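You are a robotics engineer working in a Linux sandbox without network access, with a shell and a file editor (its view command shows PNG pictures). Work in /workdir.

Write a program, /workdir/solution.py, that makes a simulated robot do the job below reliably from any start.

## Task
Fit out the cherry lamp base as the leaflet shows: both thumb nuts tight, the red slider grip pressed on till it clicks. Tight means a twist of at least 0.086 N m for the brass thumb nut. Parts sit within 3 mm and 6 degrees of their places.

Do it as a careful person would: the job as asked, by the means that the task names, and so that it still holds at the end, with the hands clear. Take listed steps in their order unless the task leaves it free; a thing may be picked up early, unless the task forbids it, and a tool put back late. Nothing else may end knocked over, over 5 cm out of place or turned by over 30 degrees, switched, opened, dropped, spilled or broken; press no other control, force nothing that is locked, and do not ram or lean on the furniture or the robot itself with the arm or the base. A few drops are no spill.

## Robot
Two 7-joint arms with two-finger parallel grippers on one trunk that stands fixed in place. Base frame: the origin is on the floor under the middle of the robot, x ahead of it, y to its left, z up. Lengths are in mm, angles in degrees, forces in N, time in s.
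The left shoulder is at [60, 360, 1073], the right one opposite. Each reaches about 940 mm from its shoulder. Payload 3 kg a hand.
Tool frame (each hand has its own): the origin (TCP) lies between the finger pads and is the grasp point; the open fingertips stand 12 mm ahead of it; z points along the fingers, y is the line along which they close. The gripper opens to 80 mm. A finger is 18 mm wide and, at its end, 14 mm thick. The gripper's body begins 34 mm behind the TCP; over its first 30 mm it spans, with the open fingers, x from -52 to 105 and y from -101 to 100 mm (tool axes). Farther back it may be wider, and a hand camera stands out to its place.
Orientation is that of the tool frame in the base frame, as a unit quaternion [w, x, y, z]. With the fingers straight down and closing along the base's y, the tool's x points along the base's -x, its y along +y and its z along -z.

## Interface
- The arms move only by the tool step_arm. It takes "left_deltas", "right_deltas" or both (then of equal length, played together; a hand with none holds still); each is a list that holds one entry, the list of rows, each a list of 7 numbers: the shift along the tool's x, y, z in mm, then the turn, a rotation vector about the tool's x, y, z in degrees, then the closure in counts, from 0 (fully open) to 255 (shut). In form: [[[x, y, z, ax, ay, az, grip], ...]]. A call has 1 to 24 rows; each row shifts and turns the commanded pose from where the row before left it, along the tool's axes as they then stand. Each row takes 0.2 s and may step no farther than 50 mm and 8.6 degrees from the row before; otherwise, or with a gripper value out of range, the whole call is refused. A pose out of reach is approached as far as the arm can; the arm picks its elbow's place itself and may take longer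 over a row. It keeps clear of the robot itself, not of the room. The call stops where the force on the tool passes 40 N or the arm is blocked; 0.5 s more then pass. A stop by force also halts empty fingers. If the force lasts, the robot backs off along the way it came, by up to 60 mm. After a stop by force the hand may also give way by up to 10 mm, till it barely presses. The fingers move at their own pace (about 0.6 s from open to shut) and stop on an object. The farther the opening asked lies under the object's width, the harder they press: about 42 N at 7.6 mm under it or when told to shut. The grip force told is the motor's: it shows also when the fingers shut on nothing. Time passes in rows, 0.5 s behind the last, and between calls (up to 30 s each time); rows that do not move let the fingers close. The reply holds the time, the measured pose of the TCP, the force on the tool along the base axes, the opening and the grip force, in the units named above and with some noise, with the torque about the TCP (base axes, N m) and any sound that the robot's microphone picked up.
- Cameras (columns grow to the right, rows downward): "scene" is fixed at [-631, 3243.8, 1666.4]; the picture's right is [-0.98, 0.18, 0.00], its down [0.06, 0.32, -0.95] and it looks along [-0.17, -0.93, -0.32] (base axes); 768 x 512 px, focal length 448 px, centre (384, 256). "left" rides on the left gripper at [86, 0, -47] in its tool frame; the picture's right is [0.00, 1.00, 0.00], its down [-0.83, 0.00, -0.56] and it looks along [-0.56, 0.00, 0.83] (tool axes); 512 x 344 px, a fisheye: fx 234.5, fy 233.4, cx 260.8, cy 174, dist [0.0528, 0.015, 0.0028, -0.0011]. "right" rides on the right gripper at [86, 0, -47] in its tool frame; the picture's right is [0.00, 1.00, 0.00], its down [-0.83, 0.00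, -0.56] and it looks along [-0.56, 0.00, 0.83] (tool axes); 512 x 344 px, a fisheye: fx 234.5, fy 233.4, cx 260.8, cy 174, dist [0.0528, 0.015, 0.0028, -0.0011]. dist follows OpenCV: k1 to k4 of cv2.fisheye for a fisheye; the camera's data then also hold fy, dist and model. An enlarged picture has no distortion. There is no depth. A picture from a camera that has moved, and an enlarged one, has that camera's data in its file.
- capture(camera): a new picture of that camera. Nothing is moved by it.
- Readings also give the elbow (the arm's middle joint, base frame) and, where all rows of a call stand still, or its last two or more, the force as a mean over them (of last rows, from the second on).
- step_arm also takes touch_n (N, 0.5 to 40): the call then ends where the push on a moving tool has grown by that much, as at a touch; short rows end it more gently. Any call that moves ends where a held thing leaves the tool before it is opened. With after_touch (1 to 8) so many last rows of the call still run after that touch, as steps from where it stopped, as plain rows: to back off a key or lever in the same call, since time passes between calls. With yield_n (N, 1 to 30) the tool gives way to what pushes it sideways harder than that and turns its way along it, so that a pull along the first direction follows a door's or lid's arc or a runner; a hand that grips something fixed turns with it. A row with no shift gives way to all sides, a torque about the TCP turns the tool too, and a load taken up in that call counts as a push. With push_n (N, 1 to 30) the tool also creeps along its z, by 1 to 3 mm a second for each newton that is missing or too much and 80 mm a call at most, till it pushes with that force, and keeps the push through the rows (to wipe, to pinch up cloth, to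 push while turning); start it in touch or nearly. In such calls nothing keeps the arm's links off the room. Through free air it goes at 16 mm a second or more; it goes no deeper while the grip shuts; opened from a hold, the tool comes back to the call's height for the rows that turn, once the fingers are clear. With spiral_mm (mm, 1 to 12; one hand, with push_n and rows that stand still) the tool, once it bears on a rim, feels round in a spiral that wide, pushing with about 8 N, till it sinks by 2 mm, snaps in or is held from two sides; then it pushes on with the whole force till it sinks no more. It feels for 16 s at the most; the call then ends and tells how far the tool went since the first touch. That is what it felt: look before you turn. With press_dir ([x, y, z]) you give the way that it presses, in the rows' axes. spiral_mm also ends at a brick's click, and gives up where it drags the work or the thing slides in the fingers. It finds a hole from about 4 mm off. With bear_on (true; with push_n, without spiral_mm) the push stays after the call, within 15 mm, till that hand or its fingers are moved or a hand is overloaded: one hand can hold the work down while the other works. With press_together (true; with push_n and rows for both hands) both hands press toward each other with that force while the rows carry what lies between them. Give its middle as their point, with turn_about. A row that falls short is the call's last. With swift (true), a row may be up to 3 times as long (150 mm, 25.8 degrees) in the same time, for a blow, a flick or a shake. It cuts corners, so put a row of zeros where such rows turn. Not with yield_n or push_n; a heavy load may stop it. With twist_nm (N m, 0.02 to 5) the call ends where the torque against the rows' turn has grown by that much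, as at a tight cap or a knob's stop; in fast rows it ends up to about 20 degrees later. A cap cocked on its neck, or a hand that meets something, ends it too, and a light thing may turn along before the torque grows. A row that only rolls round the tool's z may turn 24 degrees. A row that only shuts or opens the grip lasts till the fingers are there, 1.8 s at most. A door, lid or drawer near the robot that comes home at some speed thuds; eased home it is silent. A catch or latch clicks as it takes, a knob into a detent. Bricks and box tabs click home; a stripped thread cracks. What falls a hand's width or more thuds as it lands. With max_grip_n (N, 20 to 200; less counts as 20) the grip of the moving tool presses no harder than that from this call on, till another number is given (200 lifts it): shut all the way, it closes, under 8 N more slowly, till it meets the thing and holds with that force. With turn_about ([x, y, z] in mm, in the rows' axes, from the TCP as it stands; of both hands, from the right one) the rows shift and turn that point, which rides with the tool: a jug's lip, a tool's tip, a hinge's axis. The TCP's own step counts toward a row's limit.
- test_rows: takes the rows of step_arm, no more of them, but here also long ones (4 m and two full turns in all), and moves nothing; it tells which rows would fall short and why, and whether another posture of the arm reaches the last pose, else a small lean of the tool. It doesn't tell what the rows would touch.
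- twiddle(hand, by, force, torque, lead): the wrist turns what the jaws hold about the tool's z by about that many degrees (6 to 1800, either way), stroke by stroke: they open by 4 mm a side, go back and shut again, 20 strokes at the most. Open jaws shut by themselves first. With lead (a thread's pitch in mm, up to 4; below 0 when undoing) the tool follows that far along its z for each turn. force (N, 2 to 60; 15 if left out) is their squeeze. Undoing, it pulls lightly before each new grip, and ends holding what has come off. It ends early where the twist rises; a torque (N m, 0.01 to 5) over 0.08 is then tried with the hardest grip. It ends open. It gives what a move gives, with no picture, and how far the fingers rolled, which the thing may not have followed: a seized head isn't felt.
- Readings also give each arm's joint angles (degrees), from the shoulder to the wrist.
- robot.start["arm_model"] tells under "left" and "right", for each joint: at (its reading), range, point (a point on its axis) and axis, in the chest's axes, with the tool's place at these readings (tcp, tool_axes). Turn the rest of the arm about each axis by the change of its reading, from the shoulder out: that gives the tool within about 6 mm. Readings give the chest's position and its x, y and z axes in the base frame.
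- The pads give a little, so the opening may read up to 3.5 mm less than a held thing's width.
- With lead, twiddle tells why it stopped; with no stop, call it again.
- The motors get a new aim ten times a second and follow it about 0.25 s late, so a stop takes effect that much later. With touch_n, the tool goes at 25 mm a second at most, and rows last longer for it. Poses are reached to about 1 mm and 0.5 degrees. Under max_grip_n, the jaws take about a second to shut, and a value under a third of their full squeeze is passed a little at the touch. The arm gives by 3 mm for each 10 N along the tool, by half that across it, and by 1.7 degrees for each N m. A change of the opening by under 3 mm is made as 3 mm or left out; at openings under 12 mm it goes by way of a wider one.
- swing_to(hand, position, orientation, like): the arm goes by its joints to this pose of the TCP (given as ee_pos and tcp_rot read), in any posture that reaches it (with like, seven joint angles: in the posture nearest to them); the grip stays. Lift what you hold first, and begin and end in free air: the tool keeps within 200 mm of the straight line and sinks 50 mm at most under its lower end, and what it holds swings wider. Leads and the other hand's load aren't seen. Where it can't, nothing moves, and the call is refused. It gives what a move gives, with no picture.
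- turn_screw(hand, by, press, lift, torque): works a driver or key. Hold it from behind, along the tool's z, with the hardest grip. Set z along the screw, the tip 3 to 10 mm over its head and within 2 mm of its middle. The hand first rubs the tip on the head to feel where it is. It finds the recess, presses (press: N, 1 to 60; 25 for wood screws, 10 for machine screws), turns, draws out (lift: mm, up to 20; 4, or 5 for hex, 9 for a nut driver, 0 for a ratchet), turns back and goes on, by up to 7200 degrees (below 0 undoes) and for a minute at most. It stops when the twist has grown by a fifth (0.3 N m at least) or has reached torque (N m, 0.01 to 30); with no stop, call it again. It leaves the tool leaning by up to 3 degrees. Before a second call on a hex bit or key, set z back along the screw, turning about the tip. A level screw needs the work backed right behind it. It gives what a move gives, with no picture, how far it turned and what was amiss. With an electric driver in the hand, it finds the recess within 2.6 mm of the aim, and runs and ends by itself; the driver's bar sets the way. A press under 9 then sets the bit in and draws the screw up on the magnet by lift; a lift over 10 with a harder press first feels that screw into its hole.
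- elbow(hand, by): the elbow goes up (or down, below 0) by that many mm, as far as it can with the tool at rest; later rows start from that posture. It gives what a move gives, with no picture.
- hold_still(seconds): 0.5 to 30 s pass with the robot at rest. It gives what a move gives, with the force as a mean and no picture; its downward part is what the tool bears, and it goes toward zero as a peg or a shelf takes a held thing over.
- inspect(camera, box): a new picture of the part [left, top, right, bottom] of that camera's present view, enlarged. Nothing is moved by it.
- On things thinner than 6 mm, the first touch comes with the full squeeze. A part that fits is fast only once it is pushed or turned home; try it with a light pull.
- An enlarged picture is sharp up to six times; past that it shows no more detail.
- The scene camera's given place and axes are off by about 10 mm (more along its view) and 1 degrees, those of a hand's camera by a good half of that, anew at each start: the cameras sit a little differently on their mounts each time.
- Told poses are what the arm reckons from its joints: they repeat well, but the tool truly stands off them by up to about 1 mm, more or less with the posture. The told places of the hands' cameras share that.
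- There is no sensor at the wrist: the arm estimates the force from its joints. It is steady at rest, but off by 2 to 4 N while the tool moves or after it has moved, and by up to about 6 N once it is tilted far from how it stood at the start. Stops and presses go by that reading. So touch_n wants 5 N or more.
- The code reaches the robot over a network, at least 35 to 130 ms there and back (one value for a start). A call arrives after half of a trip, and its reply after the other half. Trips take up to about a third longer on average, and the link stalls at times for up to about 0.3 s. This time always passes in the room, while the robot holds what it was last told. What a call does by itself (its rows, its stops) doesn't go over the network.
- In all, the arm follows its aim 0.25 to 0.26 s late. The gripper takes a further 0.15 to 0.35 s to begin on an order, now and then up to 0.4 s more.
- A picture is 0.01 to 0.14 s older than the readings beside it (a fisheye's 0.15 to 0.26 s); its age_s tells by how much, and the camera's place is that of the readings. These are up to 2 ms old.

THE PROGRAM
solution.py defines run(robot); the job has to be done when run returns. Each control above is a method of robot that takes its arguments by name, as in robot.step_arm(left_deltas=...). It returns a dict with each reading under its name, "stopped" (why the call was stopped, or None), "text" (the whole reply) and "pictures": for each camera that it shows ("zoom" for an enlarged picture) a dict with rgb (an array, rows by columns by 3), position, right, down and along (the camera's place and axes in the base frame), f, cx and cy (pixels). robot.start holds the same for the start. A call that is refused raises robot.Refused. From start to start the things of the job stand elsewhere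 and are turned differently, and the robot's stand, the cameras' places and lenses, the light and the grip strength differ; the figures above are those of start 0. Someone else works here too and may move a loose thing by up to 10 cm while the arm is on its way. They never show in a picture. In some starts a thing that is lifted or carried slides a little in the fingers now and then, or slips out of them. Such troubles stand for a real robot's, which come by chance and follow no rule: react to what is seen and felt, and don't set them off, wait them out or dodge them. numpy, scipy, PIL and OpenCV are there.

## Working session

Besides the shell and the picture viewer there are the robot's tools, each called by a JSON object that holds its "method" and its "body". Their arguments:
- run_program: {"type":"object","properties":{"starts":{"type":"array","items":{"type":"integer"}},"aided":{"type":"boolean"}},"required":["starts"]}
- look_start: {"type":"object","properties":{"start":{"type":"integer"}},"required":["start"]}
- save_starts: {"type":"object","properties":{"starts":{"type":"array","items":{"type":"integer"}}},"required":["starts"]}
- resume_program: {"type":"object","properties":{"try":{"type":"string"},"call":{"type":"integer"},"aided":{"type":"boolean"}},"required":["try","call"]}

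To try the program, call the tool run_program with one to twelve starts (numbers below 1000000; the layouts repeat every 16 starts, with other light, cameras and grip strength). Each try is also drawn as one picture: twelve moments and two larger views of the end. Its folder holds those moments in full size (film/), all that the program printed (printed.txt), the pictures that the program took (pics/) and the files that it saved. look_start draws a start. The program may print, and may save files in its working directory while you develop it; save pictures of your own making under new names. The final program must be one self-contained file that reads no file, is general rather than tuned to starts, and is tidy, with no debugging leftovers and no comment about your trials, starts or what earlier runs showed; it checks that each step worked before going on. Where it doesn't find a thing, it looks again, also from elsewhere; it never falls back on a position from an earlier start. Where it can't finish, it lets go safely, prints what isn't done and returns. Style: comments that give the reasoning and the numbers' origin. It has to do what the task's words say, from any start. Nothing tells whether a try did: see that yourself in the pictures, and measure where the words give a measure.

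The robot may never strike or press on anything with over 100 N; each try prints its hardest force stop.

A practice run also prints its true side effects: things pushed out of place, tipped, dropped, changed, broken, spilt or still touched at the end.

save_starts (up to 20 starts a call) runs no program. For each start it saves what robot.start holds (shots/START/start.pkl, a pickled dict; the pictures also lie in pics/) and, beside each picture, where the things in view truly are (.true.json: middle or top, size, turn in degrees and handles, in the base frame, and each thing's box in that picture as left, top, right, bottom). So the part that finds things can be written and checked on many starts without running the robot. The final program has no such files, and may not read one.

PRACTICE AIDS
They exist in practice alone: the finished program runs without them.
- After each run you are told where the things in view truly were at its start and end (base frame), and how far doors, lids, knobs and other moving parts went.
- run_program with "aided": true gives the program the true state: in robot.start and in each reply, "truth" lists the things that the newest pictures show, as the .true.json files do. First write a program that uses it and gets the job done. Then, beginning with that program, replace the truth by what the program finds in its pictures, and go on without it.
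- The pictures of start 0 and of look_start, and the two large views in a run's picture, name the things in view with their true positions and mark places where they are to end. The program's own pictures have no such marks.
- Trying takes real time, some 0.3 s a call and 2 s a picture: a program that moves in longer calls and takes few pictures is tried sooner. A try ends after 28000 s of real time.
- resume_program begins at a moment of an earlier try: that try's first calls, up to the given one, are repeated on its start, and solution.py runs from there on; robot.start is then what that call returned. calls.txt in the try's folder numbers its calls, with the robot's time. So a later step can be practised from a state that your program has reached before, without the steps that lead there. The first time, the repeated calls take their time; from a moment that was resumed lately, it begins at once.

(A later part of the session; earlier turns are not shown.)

```bash
cd /workdir/dev && cat p3_arm.py p4_room.py p5_survey.py
```

```text
# ------------------------------------------------------------------------------ arms

class Chain:
    """An arm's joints as robot.start tells them, worked for many postures at once."""

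    def __init__(self, model, chest):
        self.zero, self.range = np.array(model["at"]), np.array(model["range"], float)
        self.points = apply(chest, model["point"])
        self.axes = np.array(model["axis"]) @ chest[:3, :3].T
        self.axes /= norm(self.axes, axis=1, keepdims=True)
        self.tool = chest @ frame(model["tcp"], Rotation.from_matrix(np.transpose(model["tool_axes"])).as_matrix())
        self.shoulder = self.points[0]

    def forward(self, joints):
        """Tool poses, and a point on each joint's axis and that axis."""
        pose = np.tile(np.eye(4), (len(joints), 1, 1))
        points, axes = [], []
        for i, (point, axis) in enumerate(zip(self.points, self.axes)):
            points.append(pose[:, :3, :3] @ point + pose[:, :3, 3])
            axes.append(pose[:, :3, :3] @ axis)
            angle = np.radians(joints[:, i] - self.zero[i])[:, None, None]
            cross = np.cross(np.eye(3), axis)
            link = np.tile(np.eye(4), (len(joints), 1, 1))
            link[:, :3, :3] += np.sin(angle) * cross + (1 - np.cos(angle)) * cross @ cross
            link[:, :3, 3] = point - link[:, :3, :3] @ point
            pose = pose @ link
        return pose @ self.tool, np.stack(points, 1), np.stack(axes, 1)

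    def solve(self, goals, elbow):
        """Postures for the tool poses, the third joint swinging the elbow aside by `elbow`.

        Also tells which poses the arm is long enough for, and which postures keep the joints' limits.
        """
        goals = np.asarray(goals)
        out = goals[:, :3, 3] - self.shoulder
        joints = np.tile([0.0, 30, elbow, 95, 0, 55, 0], (len(goals), 1))
        joints[:, 0] = np.degrees(np.arctan2(out[:, 1], out[:, 0])) * np.sign(self.axes[0, 2])
        pose, _, axes = self.forward(joints)
        sine = (np.cross(pose[:, :3, 1], goals[:, :3, 1]) * axes[:, 6]).sum(1)
        joints[:, 6] = np.degrees(np.arctan2(sine, (pose[:, :3, 1] * goals[:, :3, 1]).sum(1)))
        for _ in range(25):
            pose, points, axes = self.forward(joints)
            spin = Rotation.from_matrix(goals[:, :3, :3] @ pose[:, :3, :3].transpose(0, 2, 1)).as_rotvec()
            error = np.c_[(goals - pose)[:, :3, 3] / 300, spin]
            rate = np.concatenate([np.cross(axes, pose[:, None, :3, 3] - points) / 300, axes], 2)
            rate[:, 2] = 0
            change = np.linalg.solve(rate @ rate.transpose(0, 2, 1) + 1e-4 * np.eye(7), rate @ error[..., None])
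            change = np.degrees(change[..., 0])
            joints += change / np.maximum(1, abs(change).max(1, keepdims=True) / 20)
            joints[:, 3] = joints[:, 3].clip(32, None)      # the arm is at full stretch at 27
        middle = self.range[6].mean()
        joints[:, 6] = wrap(joints[:, 6] - middle) + middle
        within = ((joints > self.range[:, 0] + 6) & (joints < self.range[:, 1] - 6)).all(1)
        return joints, norm(error, axis=1) < 0.002, within

    def balls(self, joints):
        """Centres and radii of balls that hold the elbow, the forearm and the wrist."""
        pose, points, axes = self.forward(joints)
        centres = [points[:, 3] - 72 * axes[:, 3], points[:, 3] + 72 * axes[:, 3],
                   (points[:, 3] + points[:, 5]) / 2, points[:, 5], points[:, 5] + 72 * axes[:, 5],
                   pose[:, :3, 3] - 230 * pose[:, :3, 2]]
        return np.stack(centres, 1), np.array([58, 58, 80, 66, 58, 60])


def box_points(low, high, step):
    """Points on the faces of a box."""
    axes = [np.linspace(a, b, int(abs(b - a) / step) + 2) for a, b in zip(low, high)]
    grid = np.stack(np.meshgrid(*axes, indexing="ij"), -1)
    inner = np.zeros(grid.shape[:3], bool)
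    inner[1:-1, 1:-1, 1:-1] = True
    return grid[~inner]


# The hand in its tool frame: the data sheet's outline, split up as the other hand's camera shows it.
HAND = np.concatenate([box_points(*box) for box in (
    ((-20, -101, -50), (20, 101, -34), 7),          # body, lower part
    ((-26, -101, -100), (26, 101, -50), 10),        # body, upper part
    ((-52, -17, -80), (-26, 17, -43), 7),           # box on its side
    ((26, -7, -100), (80, 7, -72), 10),             # camera's bracket
    ((-40, -92, -152), (40, 102, -100), 16),        # the wrist's button grip and cable
    ((-42, -42, -230), (42, 42, -152), 20))]
    + [apply(frame((90.5, 0, -67), turn((0, -34, 0))), box_points((-14, -16, -13), (14, 16, 13), 6))])     # camera


def finger_points(opening):
    half = opening / 2
    slant = box_points((-10, 0, -22), (10, 14.2, -7), 5)
    slant[:, 1] += half - 0.8 * (slant[:, 2] + 7)
    one = np.r_[box_points((-9, half, -7), (9, half + 14.2, 12), 4), slant,
                box_points((-11, half + 7, -34), (11, half + 27, -22), 6)]
    return np.r_[one, one * (1, -1, 1)]


class Arm:
    """One arm: its moves, its fingers and its camera."""

    def __init__(self, link, name):
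        self.link, self.name = link, name
        start = link.last
        chest = frame(start["chest position"], np.transpose(start["chest axes"]))
        self.chain = Chain(start["arm_model"][name], chest)
        self.aim = self.pose        # the commanded pose, from which rows count
        self.closure = 0
        self.gripped = 0.0          # the opening at which the fingers took hold
        self.part, self.held, self.load = None, None, np.zeros((0, 3))
        self.camera_error = np.eye(4)
        self.camera_mount, self.mount_count = np.eye(4), 0
        self.first_view = self.finger_view = self.view(start["pictures"][name])

    def reading(self, what):
        return self.link.last[f"{self.name}_{what}"]

    @property
    def pose(self):
        w, x, y, z = self.reading("tcp_rot")
        return frame(self.reading("ee_pos"), Rotation.from_quat([x, y, z, w]).as_matrix())

    @property
    def joints(self):
        return np.array(self.reading("joint angles"), float)

    @property
    def opening(self):
        return float(self.reading("grip_width"))

    @property
    def holding(self):
        return self.held is not None and self.opening > self.gripped - 3

    def hold(self, part, pose):
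        """Notes the pose and the points, in the tool frame, of what the hand holds, or that it has let go."""
        if self.part is not None:
            self.part.left_at = (self.pose @ self.held)[:3, 3]
        self.part, self.held = part, pose
        self.load = np.zeros((0, 3)) if part is None else Body(part.shape, pose).outline(0)[::4]

    def view(self, picture):
        """Wraps a picture. The told mount is averaged, as the told turn has only three digits."""
        view = View(picture, self, self.opening)
        off = inv(self.pose @ self.camera_mount) @ view.told
        self.mount_count += 1
        self.camera_mount = self.camera_mount @ nudge(np.r_[off[:3, 3], turn_vector(off[:3, :3])] / self.mount_count)
        return view

    def capture(self):
        self.link.settle()
        return self.view(self.link.call("capture", camera=self.name)["pictures"][self.name])

    def zoom(self, box, focal=np.inf):
        """An enlarged picture, shrunk again if its focal length is over `focal`."""
        self.link.settle()
        picture = dict(self.link.call("inspect", camera=self.name, box=[int(v) for v in box])["pictures"]["zoom"])
        share = min(1.0, focal / picture["f"])
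        picture["rgb"] = cv2.resize(picture["rgb"], None, fx=share, fy=share, interpolation=cv2.INTER_AREA)
        picture.update({key: picture[key] * share for key in ("f", "fy", "cx", "cy") if key in picture})
        return self.view(picture)

    def zoom_on(self, points, least=84, most=260):
        """An enlarged picture that holds the points; under 84 pixels there is no more detail.

        At more than 4.5 pixels a mm, the parts' rounded edges would no longer look sharp.
        """
        seen = apply(inv(self.pose @ self.camera_mount @ self.camera_error), points)
        pixels = self.first_view.pixels(seen)
        size = np.clip(np.ptp(pixels, axis=0).max() + 16, least, most)
        middle = np.clip((pixels.min(0) + pixels.max(0)) / 2, size / 2,
                         np.array(self.first_view.rgb.shape[1::-1]) - size / 2)
        return self.zoom([*(middle - size / 2), *(middle + size / 2)], 4.5 * norm(seen.mean(0)))

    def rows(self, rows, **options):
        """Plays rows of six numbers; returns why they were stopped, or None."""
        rows = [[*map(float, row), self.closure] for row in rows]
        reply = self.link.call("step_arm", **{f"{self.name}_deltas": [rows]}, **options)
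        for row in rows:
            self.aim = self.aim @ nudge(row[:6])
        if reply["stopped"]:
            self.aim = self.pose
        return reply["stopped"]

    def line(self, goal, stride=25.0, **options):
        """Moves straight to a pose in rows of `stride` mm; returns why it stopped short, or None."""
        way = inv(self.aim) @ goal
        spin = turn_vector(way[:3, :3])
        count = int(max(norm(way[:3, 3]) / stride, norm(spin) / 6)) + 1
        rows = [[*(turn(spin * i / count).T @ way[:3, 3] / count), *(spin / count)] for i in range(count)]
        for first in range(0, count, 24):
            stopped = self.rows(rows[first:first + 24], **options)
            if stopped:
                return stopped
        return None

    def open_to(self, width, **options):
        self.closure = int(np.clip(round(255 * (1 - width / 80)), 0, 255))
        self.rows([np.zeros(6)], **options)

    def swing(self, goal, joints, halvings=3):
        """Goes by the joints, in two halves where the way is long or refused as a whole."""
        if abs(joints - self.joints).max() < 120 or not halvings:
            x, y, z, w = Rotation.from_matrix(goal[:3, :3]).as_quat()
            try:
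                reply = self.link.call("swing_to", hand=self.name, position=goal[:3, 3].tolist(),
                                       orientation=[float(v) for v in (w, x, y, z)], like=joints.tolist())
                self.aim = self.pose if reply["stopped"] else goal
                return reply["stopped"]
            except Refusal:
                if not halvings:
                    raise
        middle = (self.joints + joints) / 2
        return (self.swing(self.chain.forward(middle[None])[0][0], middle, halvings - 1)
                or self.swing(goal, joints, halvings - 1))

    def twiddle(self, by, squeeze):
        """Screws on what is between the fingers; returns how far they rolled and why they stopped."""
        reply = self.link.call("twiddle", hand=self.name, by=float(by), force=squeeze, lead=PITCH, torque=TIGHTEN)
        self.aim, self.closure = self.pose, int(255 * (1 - self.opening / 80))
        return reply["fingers rolled"], reply["stopped"]


class Link:
    """The robot, with its newest readings at hand."""

    def __init__(self, robot):
        self.robot, self.last = robot, robot.start
        self.moved = self.clicked = False

    def call(self, tool, **arguments):
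        try:
            reply = getattr(self.robot, tool)(**arguments)
        except self.robot.Refused as refusal:
            raise Refusal(f"{tool} was refused: {refusal}") from refusal
        if "clock" in reply:
            self.last = reply
        self.clicked |= any(sound in str(reply.get("heard")) for sound in ("snap", "click"))
        self.moved = tool in ("step_arm", "swing_to", "twiddle")
        return reply

    def settle(self):
        """A move's last millimetres come late, and a picture is up to 0.26 s older than its pose."""
        if self.moved:
            self.call("hold_still", seconds=0.6)


# ------------------------------------------------------------------------------ the room

MARGINS = (0, 1, 2, 3, 5, 8, 12)        # the steps in which clearance is told
HIGH = BENCH_Z + 165                # a TCP this high carries any part clear over the post


def leaning_board(points):
    """The largest steep plane among the points, as a leaflet on its stand is.

    Returns its pose (x along its foot, y up its face) and the x at which it stands, or None.
    """
    points = points[points[:, 2] > BENCH_Z + 50]
    if len(points) < 3000:
        return None
    random = np.random.default_rng(0)
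    some = points[random.integers(len(points), size=3000)]
    a, b, c = some[:1500].reshape(3, -1, 3)
    normals = np.cross(b - a, c - a)
    normals /= norm(normals, axis=1, keepdims=True) + 1e-9
    near = abs(some @ normals.T - (a * normals).sum(1)) < 6
    counts = near.sum(0) * (abs(normals[:, 2]) > 0.2) * (abs(normals[:, 2]) < 0.75)
    on = some[near[:, counts.argmax()]]
    if counts.max() * len(points) / len(some) < 2500 or np.ptp(np.percentile(on[:, 2], (5, 95))) < 70:
        return None
    for _ in range(3):
        middle = on.mean(0)
        normal = np.linalg.svd(on - middle, full_matrices=False)[2][2]
        on = points[abs((points - middle) @ normal) < 8]
    normal *= np.sign(normal[2])
    along = np.cross((0, 0, 1), normal) / norm(normal[:2])
    up = np.cross(normal, along)
    pose = frame(middle - up * (middle[2] - BENCH_Z) / up[2], np.column_stack([along, up, normal]))
    counts, bounds = np.histogram(apply(inv(pose), on)[:, 0], np.arange(-1000, 1001))
    stands = ndimage.binary_closing(ndimage.uniform_filter1d(counts, 5) >= 3, np.ones(80))
    stands = ndimage.binary_opening(stands, np.ones(90))        # narrower stretches are chance
    return (pose, bounds[:-1][stands]) if stands.any() else None


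class Room:
    """Where the arms may go: the bench with its wall, what stands on it, and the other arm."""

    CELL, CORNER, SIZE = 2.0, (-400.0, -440.0), (460, 600)      # the height map, in the bench's frame

    def __init__(self, arms, bench):
        self.arms, self.bench = arms, bench
        self.clutter = np.zeros(self.SIZE, np.float32)      # heights of what is not part of the kit
        self.boards = np.zeros(self.SIZE, np.float32)       # heights of the leaflets
        self.heights, self.grown = self.clutter, []
        self.update([])

    def cells(self, points):
        """The map's cells under the points, and the points' heights over the bench."""
        local = apply(inv(self.bench.pose), points)
        cells = ((local[..., :2] - self.CORNER) / self.CELL).astype(int).clip(0, np.array(self.SIZE) - 1)
        return (cells[..., 0], cells[..., 1]), local[..., 2]

    def paint(self, heights, points):
        np.maximum.at(heights, *self.cells(points))
        return heights

    def spread(self, heights, by, operation=cv2.MORPH_DILATE):
        size = 2 * int(by / self.CELL + 0.5) + 1
        return cv2.morphologyEx(heights, operation, cv2.getStructuringElement(cv2.MORPH_ELLIPSE, (size, size)))

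    def learn(self, clouds):
        """Takes in the points of several stereo pairs."""
        clouds = [cloud[cloud[:, 2] > BENCH_Z + 18] for cloud in clouds]    # lower down, the noise rules
< truncated lines 311-569 >
...3.3)
             + [grasp for x in (-44.5, 44.5) for grasp in pinch(flat(x, 0, 0, 90), 20.5, 18, (2, 7.5), 3.3, spare=True)],
             (0, 0, 0), 13, drop=1.2, rest=PLATE_REST),
        nut(-1), nut(1),
        Part("slider grip", grip_shape(), block(11.9, 26.7, (0, 12.7), 2.5) + fallen(11.9, 26.7, 12.7), (0, 0, 11), 6,
             squeeze=44, colour=lambda red, blue: red > 0.2 and blue > -0.2),
        Part("pierced dome", dome_shape(), pinch(along, 47.2, 0, (0, 22.5), 8.0), (0, POST_Y, 0), 10, step=15)]


def jaws_for(width):
    """The opening with which the fingers come down round a part."""
    return width + 8


# ------------------------------------------------------------------------------ finding things

def borne(body, ground):
    """Whether the body's middle lies over the points at which it meets the ground, give or take 3 mm."""
    points = body.outline(0)
    feet = points[points[:, 2] - ground(points) < 3.5, :2].astype(np.float32)
    return len(feet) > 0 and cv2.pointPolygonTest(cv2.convexHull(feet), tuple(points.mean(0)[:2]), True) > -3


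class Survey:
    """Finds the bench, the lamp base and the parts, and keeps the room's map up to date."""

    def __init__(self, arms, parts):
        self.arms, self.parts = arms, parts
        self.base = Body(base_shape())
        self.fixtures = []
        self.white = {}
        self.stale = True       # whether the bench has to be looked over anew
        for arm in arms:
            Fit([], [], camera=(4, 4, 4, 0.6, 0.6, 0.6), finger_views=[arm.first_view]).search()
            arm.finger_view = arm.zoom((100, 124, 420, 344))
        self.room = Room(arms, self.find_bench())

    def find_bench(self):
        views = [arm.first_view for arm in self.arms]
        for roll in (30, -60, 0):
            plan = Plan(flat(0, 0, BENCH_Z), (250, 1250), (-850, 850), 4.0)
            score, pose = plan.matches(views, bench_shape(), 0, np.arange(-70, 71), 1)[0]
            if score > 0.38:
                bench = Body(bench_shape(), pose)
                Fit(views, [(bench, (6, 6, 0.1, 0.01, 0.01, 1))]).refine()
                return bench
            for arm in self.arms:       # turning on the spot is all that is safe while the wall is unknown
                arm.line(arm.aim @ flat(0, 0, 0, roll))
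                views.append(arm.capture())
        raise Trouble("the bench with the grey mat is not to be seen")

    def bodies(self, but=None):
        return [body for body in [self.base, *self.fixtures, *self.parts] if body.pose is not None and body is not but]

    def scan(self, from_behind):
        """Pictures all along the bench, 80 mm apart: a wide and an enlarged one from each place."""
        bench = self.room.bench.pose
        heading, lean, xs = (180, -15, range(110, -61, -20)) if from_behind else (0, 0, range(-65, -166, -20))
        stations = {arm: [] for arm in self.arms}
        for y in range(-170, 471, 80):
            poses = [bench @ hand_down((x, y, 285), heading, lean) for x in xs]
            arm = min(self.arms, key=lambda arm: norm(arm.chain.shoulder - poses[0][:3, 3]))
            stations[arm] += [pose for pose, ok in zip(poses, self.room.reaches(arm, poses)) if ok][:1]
        wide, close = [], []
        for arm in self.arms[::-1]:
            if stations[arm]:
                self.room.park(self.room.other(arm))
                arm.open_to(80)
            for pose in stations[arm]:
                self.room.travel(arm, pose)
                wide.append(arm.capture())
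                close.append(arm.zoom((131, 0, 381, 250)))      # all that the fingers leave free
        return wide, close

    def sweep(self):
        """Looks the bench over from the front, and from behind if something is still missing."""
        loose = [part for part in self.parts if not part.done]
        for part in loose:
            part.pose = None
        for from_behind in (False, True):
            wide, close = self.scan(from_behind)
            if not self.find_base(close):
                continue
            first = not self.white
            if first:
                self.calibrate(close)
            if first or not from_behind:
                self.room.learn([stereo(a, b) for a, b in zip(wide, wide[1:]) if a.arm is b.arm])
            if first:
                self.room.forget(self.base)
                self.room.update([self.base])
                self.calibrate(close + self.circle_base())
            self.find_parts(close, [part for part in loose if part.pose is None])
            for body in self.bodies():
                self.room.forget(body)
            self.room.update(self.bodies())
            if all(part.pose is not None for part in loose):
                break
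        if self.base.pose is None:
            raise Trouble("the lamp base is not to be seen")
        self.stale = False

    def base_middle(self):
        """Points around the pocket and the post."""
        return apply(self.base.pose, [(x, y, 0) for x in (-70, 70) for y in (-55, 85)])

    def circle_base(self):
        """Close pictures of the base from opposite sides, in which a camera's errors show reversed."""
        arm = min(self.arms, key=lambda arm: norm(arm.chain.shoulder - self.base.pose[:3, 3]))
        self.room.park(self.room.other(arm))
        views = []
        for heading in yaw_of(self.room.bench.pose) + np.array([0, -45, 45, -90, 90]):
            poses = [hand_down(self.base.pose[:3, 3] + (0, 0, height), heading + yaw)
                     for height, yaw in ((140, 0), (80, -90), (80, 90))]
            if self.room.reaches(arm, poses).all():
                for pose in poses:
                    self.room.travel(arm, pose)
                    views.append(arm.zoom_on(self.base_middle(), most=300))
                break
        return views

    def move_base(self, pose):
        """What is fitted already goes with the base."""
        for part in self.parts:
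            if part.done:
                part.pose = pose @ inv(self.base.pose) @ part.pose
        self.base.pose = pose

    def find_base(self, views):
        shape = base_shape()
        for part in self.parts:
            if part.done:
                shape.add(part.shape, part.seat[:3, 3])
        # Front and back differ only by the post, so a base that is known is not taken to have turned round.
        yaws = np.arange(-180, 180, 2) if self.base.pose is None else (
            yaw_of(inv(self.room.bench.pose) @ self.base.pose) + np.arange(-60, 61, 2))
        plan = Plan(self.room.bench.pose, (-230, 260), (-340, 340), 2.0)
        base = Body(shape, plan.matches(views, shape, BASE_HEIGHT, yaws, 1)[0][1])
        support = Fit(views, [(base, LEVEL)]).refine()
        log('findbase', round(support, 2), None if self.base.pose is None else six(inv(self.base.pose) @ base.pose))
        if support > SEEN:
            height = BENCH_Z + BASE_HEIGHT if self.base.pose is None else self.base.pose[2, 3]
            self.move_base(flat(*base.pose[:2, 3], height, yaw_of(base.pose)))
        return self.base.pose is not None

    def calibrate(self, views):
        """The cameras sit a little differently each time: the base and the fingers tell how."""
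        spread = np.array([3, 3, 0.6, 0.05, 0.05, 1])
        mat = apply(self.room.bench.pose, [(x, y, 0) for x in range(-150, 150, 15) for y in range(-280, 281, 15)])
        for arm in sorted(self.arms, key=lambda arm: norm(arm.chain.shoulder - self.base.pose[:3, 3])):
            mine = [view for view in views if view.arm is arm] or [arm.first_view]
            Fit(mine, [(self.base, spread)], camera=(2, 2, 2, 0.6, 0.6, 0.6), finger_views=[arm.finger_view]).refine(20)
            spread = spread / 10        # the nearer arm has settled where the base is
            grey = np.concatenate([view.colours(mat, [self.base]) for view in mine + [arm.first_view]])
            self.white[arm] = np.median(grey[grey.mean(1) >= np.median(grey.mean(1))], axis=0)
        Fit(views, [(self.room.bench, (6, 6, 0.1, 0.01, 0.01, 1))]).refine(12)

    def coloured_like(self, part, body, views):
        """Whether the body has the part's colour in most pictures, or in the one that shows it best lit."""
        points = body.tops(3)
        seen = [np.median(colours, axis=0) - self.white[view.arm] for view in views
                for colours in [view.colours(points, [self.base])] if len(colours) > len(points) / 3]
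        votes = [part.colour(red - green, blue - green) for red, green, blue in sorted(seen, key=np.mean)]
        return len(votes) > 0 and (votes[-1] or np.mean(votes) > 0.5)

    def find_parts(self, views, parts):
        """Larger parts first, since the small ones' outlines also fit details of the large."""
        plan = Plan(self.room.bench.pose, (-230, 260), (-340, 480), 1.5)
        for part in sorted(parts, key=lambda part: -part.size.max()):
            taken = np.any([self.room.footprint(body, 2) for body in self.bodies() if body not in self.fixtures], axis=0)
            yaws = [0] if part.round else np.arange(0, 180, 110 / part.size[0] + 1)
            found = []
            for rest in {0.0, part.rest}:
                for score, pose in plan.matches(views, part.shape, rest, yaws, 10, [self.base]):
                    body = Body(part.shape, pose)
                    under = self.room.footprint(body, 0)
                    if score < 0.2 or taken[under].mean() > 0.2 or np.percentile(self.room.clutter[under], 80) > part.height + rest + 22:
                        continue
                    score += Fit(views, [(body, part.spread(LEVEL))], self.bodies()).refine(4)
                    score -= 0.15 * part.missed(body.pose)
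                    if score > 0.62 and self.coloured_like(part, body, views):
                        found.append((score, body.pose))
            log('found', part.name, *[f'{s:.2f}@{p[:3, 3].round(1)}' for s, p in sorted(found, key=lambda f: -f[0])[:2]])
            if found:
                part.pose = max(found, key=lambda find: find[0])[1]
                if part.pose[2, 3] > BENCH_Z + 6 and not self.fixtures:
                    block = Shape()
                    block.solid((-55, -32, -PLATE_REST), (55, 32, 0))
                    self.fixtures.append(Body(block, part.pose))

    def look_round(self, place):
        """Pictures of a place from up to four sides, from a height at which the hand clears the post."""
        arm = min(self.arms, key=lambda arm: norm(arm.chain.shoulder - place))
        out = place - arm.chain.shoulder
        stations = {}
        for heading in (0, -80, 80, 180, -40, 40):
            over = flat(*place[:2], HIGH, np.degrees(np.arctan2(out[1], out[0])) + heading)
            poses = [over @ hand_down((-back, 0, 0), 0, lean) for back, lean in ((15, 0), (-15, -12), (50, 0), (100, 18))]
            good = self.room.reaches(arm, poses) & (self.room.clearance(poses, 80) >= MARGINS[-1])
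            if good.any() and len(stations) < 4:
                stations[heading] = poses[good.argmax()]
        views = []
        for heading in sorted(stations):
            self.room.park(self.room.other(arm))
            self.room.travel(arm, stations[heading])
            if arm.closure:
                arm.open_to(80)
            views.append(arm.zoom((121, 0, 391, 270)))
        return views

    def hunt(self, part, place):
        """Looks for a part that may have fallen over, within 115 mm of a place.

        Returns how well the pictures bear out the likeliest pose, and that pose.
        """
        known = self.bodies(part)
        self.room.update(known)
        views = self.look_round(place)
        if len(views) < 2:
            return 0, None
        if norm((place - self.base.pose[:3, 3])[:2]) < 130:     # a setback there may have shifted the light base
            self.find_base(views)
            self.room.update(known)
        steps = np.arange(-100, 101, 4.0)
        places = np.array([(x, y, 0) for x in steps for y in steps if np.hypot(x, y) < 115]) + place * (1, 1, 0)
        ground = self.room.ground(known)
        hunt = Hunt(views, part.shape, known)

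        def judge(pose):
            body = Body(part.shape, pose)
            fit = Fit(views, [(body, (3, 3, 3, 8, 8, 8))], known)
            # The edges of the bench and the leaflet fit some pose too, but hardly one that a part could keep.
            support = fit.refine(8) - 0.1 * part.missed(body.pose) - 0.1 * (not borne(body, ground))
            sound = (support > 0.4 and fit.evidence[0] > 6 * len(views) and self.coloured_like(part, body, views)
                     and not self.room.boards[self.room.cells(body.outline(0).mean(0))[0]])
            log('hunt', part.name, round(support, 2), round(fit.evidence[0]), six(body.pose), round(tilt_of(body.pose)), borne(body, ground), sound)
            return sound * fit.evidence[0], support, body.pose
        # The part may also have fallen into its seat, where its edges run along those of the base.
        poses = hunt.search(places, ground) + [self.base.pose @ part.seat]
        evidence, support, pose = max(map(judge, poses), key=lambda find: find[0])
        if evidence == 0:
            log('result', part.name, 0)
            return 0, None
        # Most parts have the same outline in several positions: their smaller features decide.
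        pose = part.settled(max(map(judge, hunt.turned_over(pose)), key=lambda find: find[0])[2], yaw_of(self.base.pose))
        log('result', part.name, round(evidence), round(support, 2), six(pose), round(tilt_of(pose)))
        for view in views: log('hunted', part.name, view=view, bodies=[Body(part.shape, pose)], screens=self.bodies() + [Body(part.shape, pose)])
        return support, pose

    def locate(self, part):
        """Looks where the part was left, then over the whole bench, and then closely, piece by piece."""
        if part.pose is not None and not self.stale:
            return
        finds = [self.hunt(part, part.left_at) if part.left_at is not None and not self.stale else (0, None)]
        if finds[0][0] < FOUND:
            self.sweep()
            if part.pose is not None and part.left_at is None:
                return
            places = list(apply(self.room.bench.pose, list(product((-105, 85), (-210, -30, 150, 330), (0,)))))
            if part.left_at is not None:    # it may have fallen over, and a sweep does not tell which side is up
                places.sort(key=lambda place: norm(place - part.left_at))
                places = ([] if part.pose is None else [part.pose[:3, 3]]) + places
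            while places and finds[-1][0] < FOUND:
                finds.append(self.hunt(part, places.pop(0)))
        support, part.pose = max(finds, key=lambda find: find[0])
        if part.pose is None:
            raise Trouble(f"the {part.name} is not to be seen")
        if support >= FOUND:
            self.room.forget(part)
```

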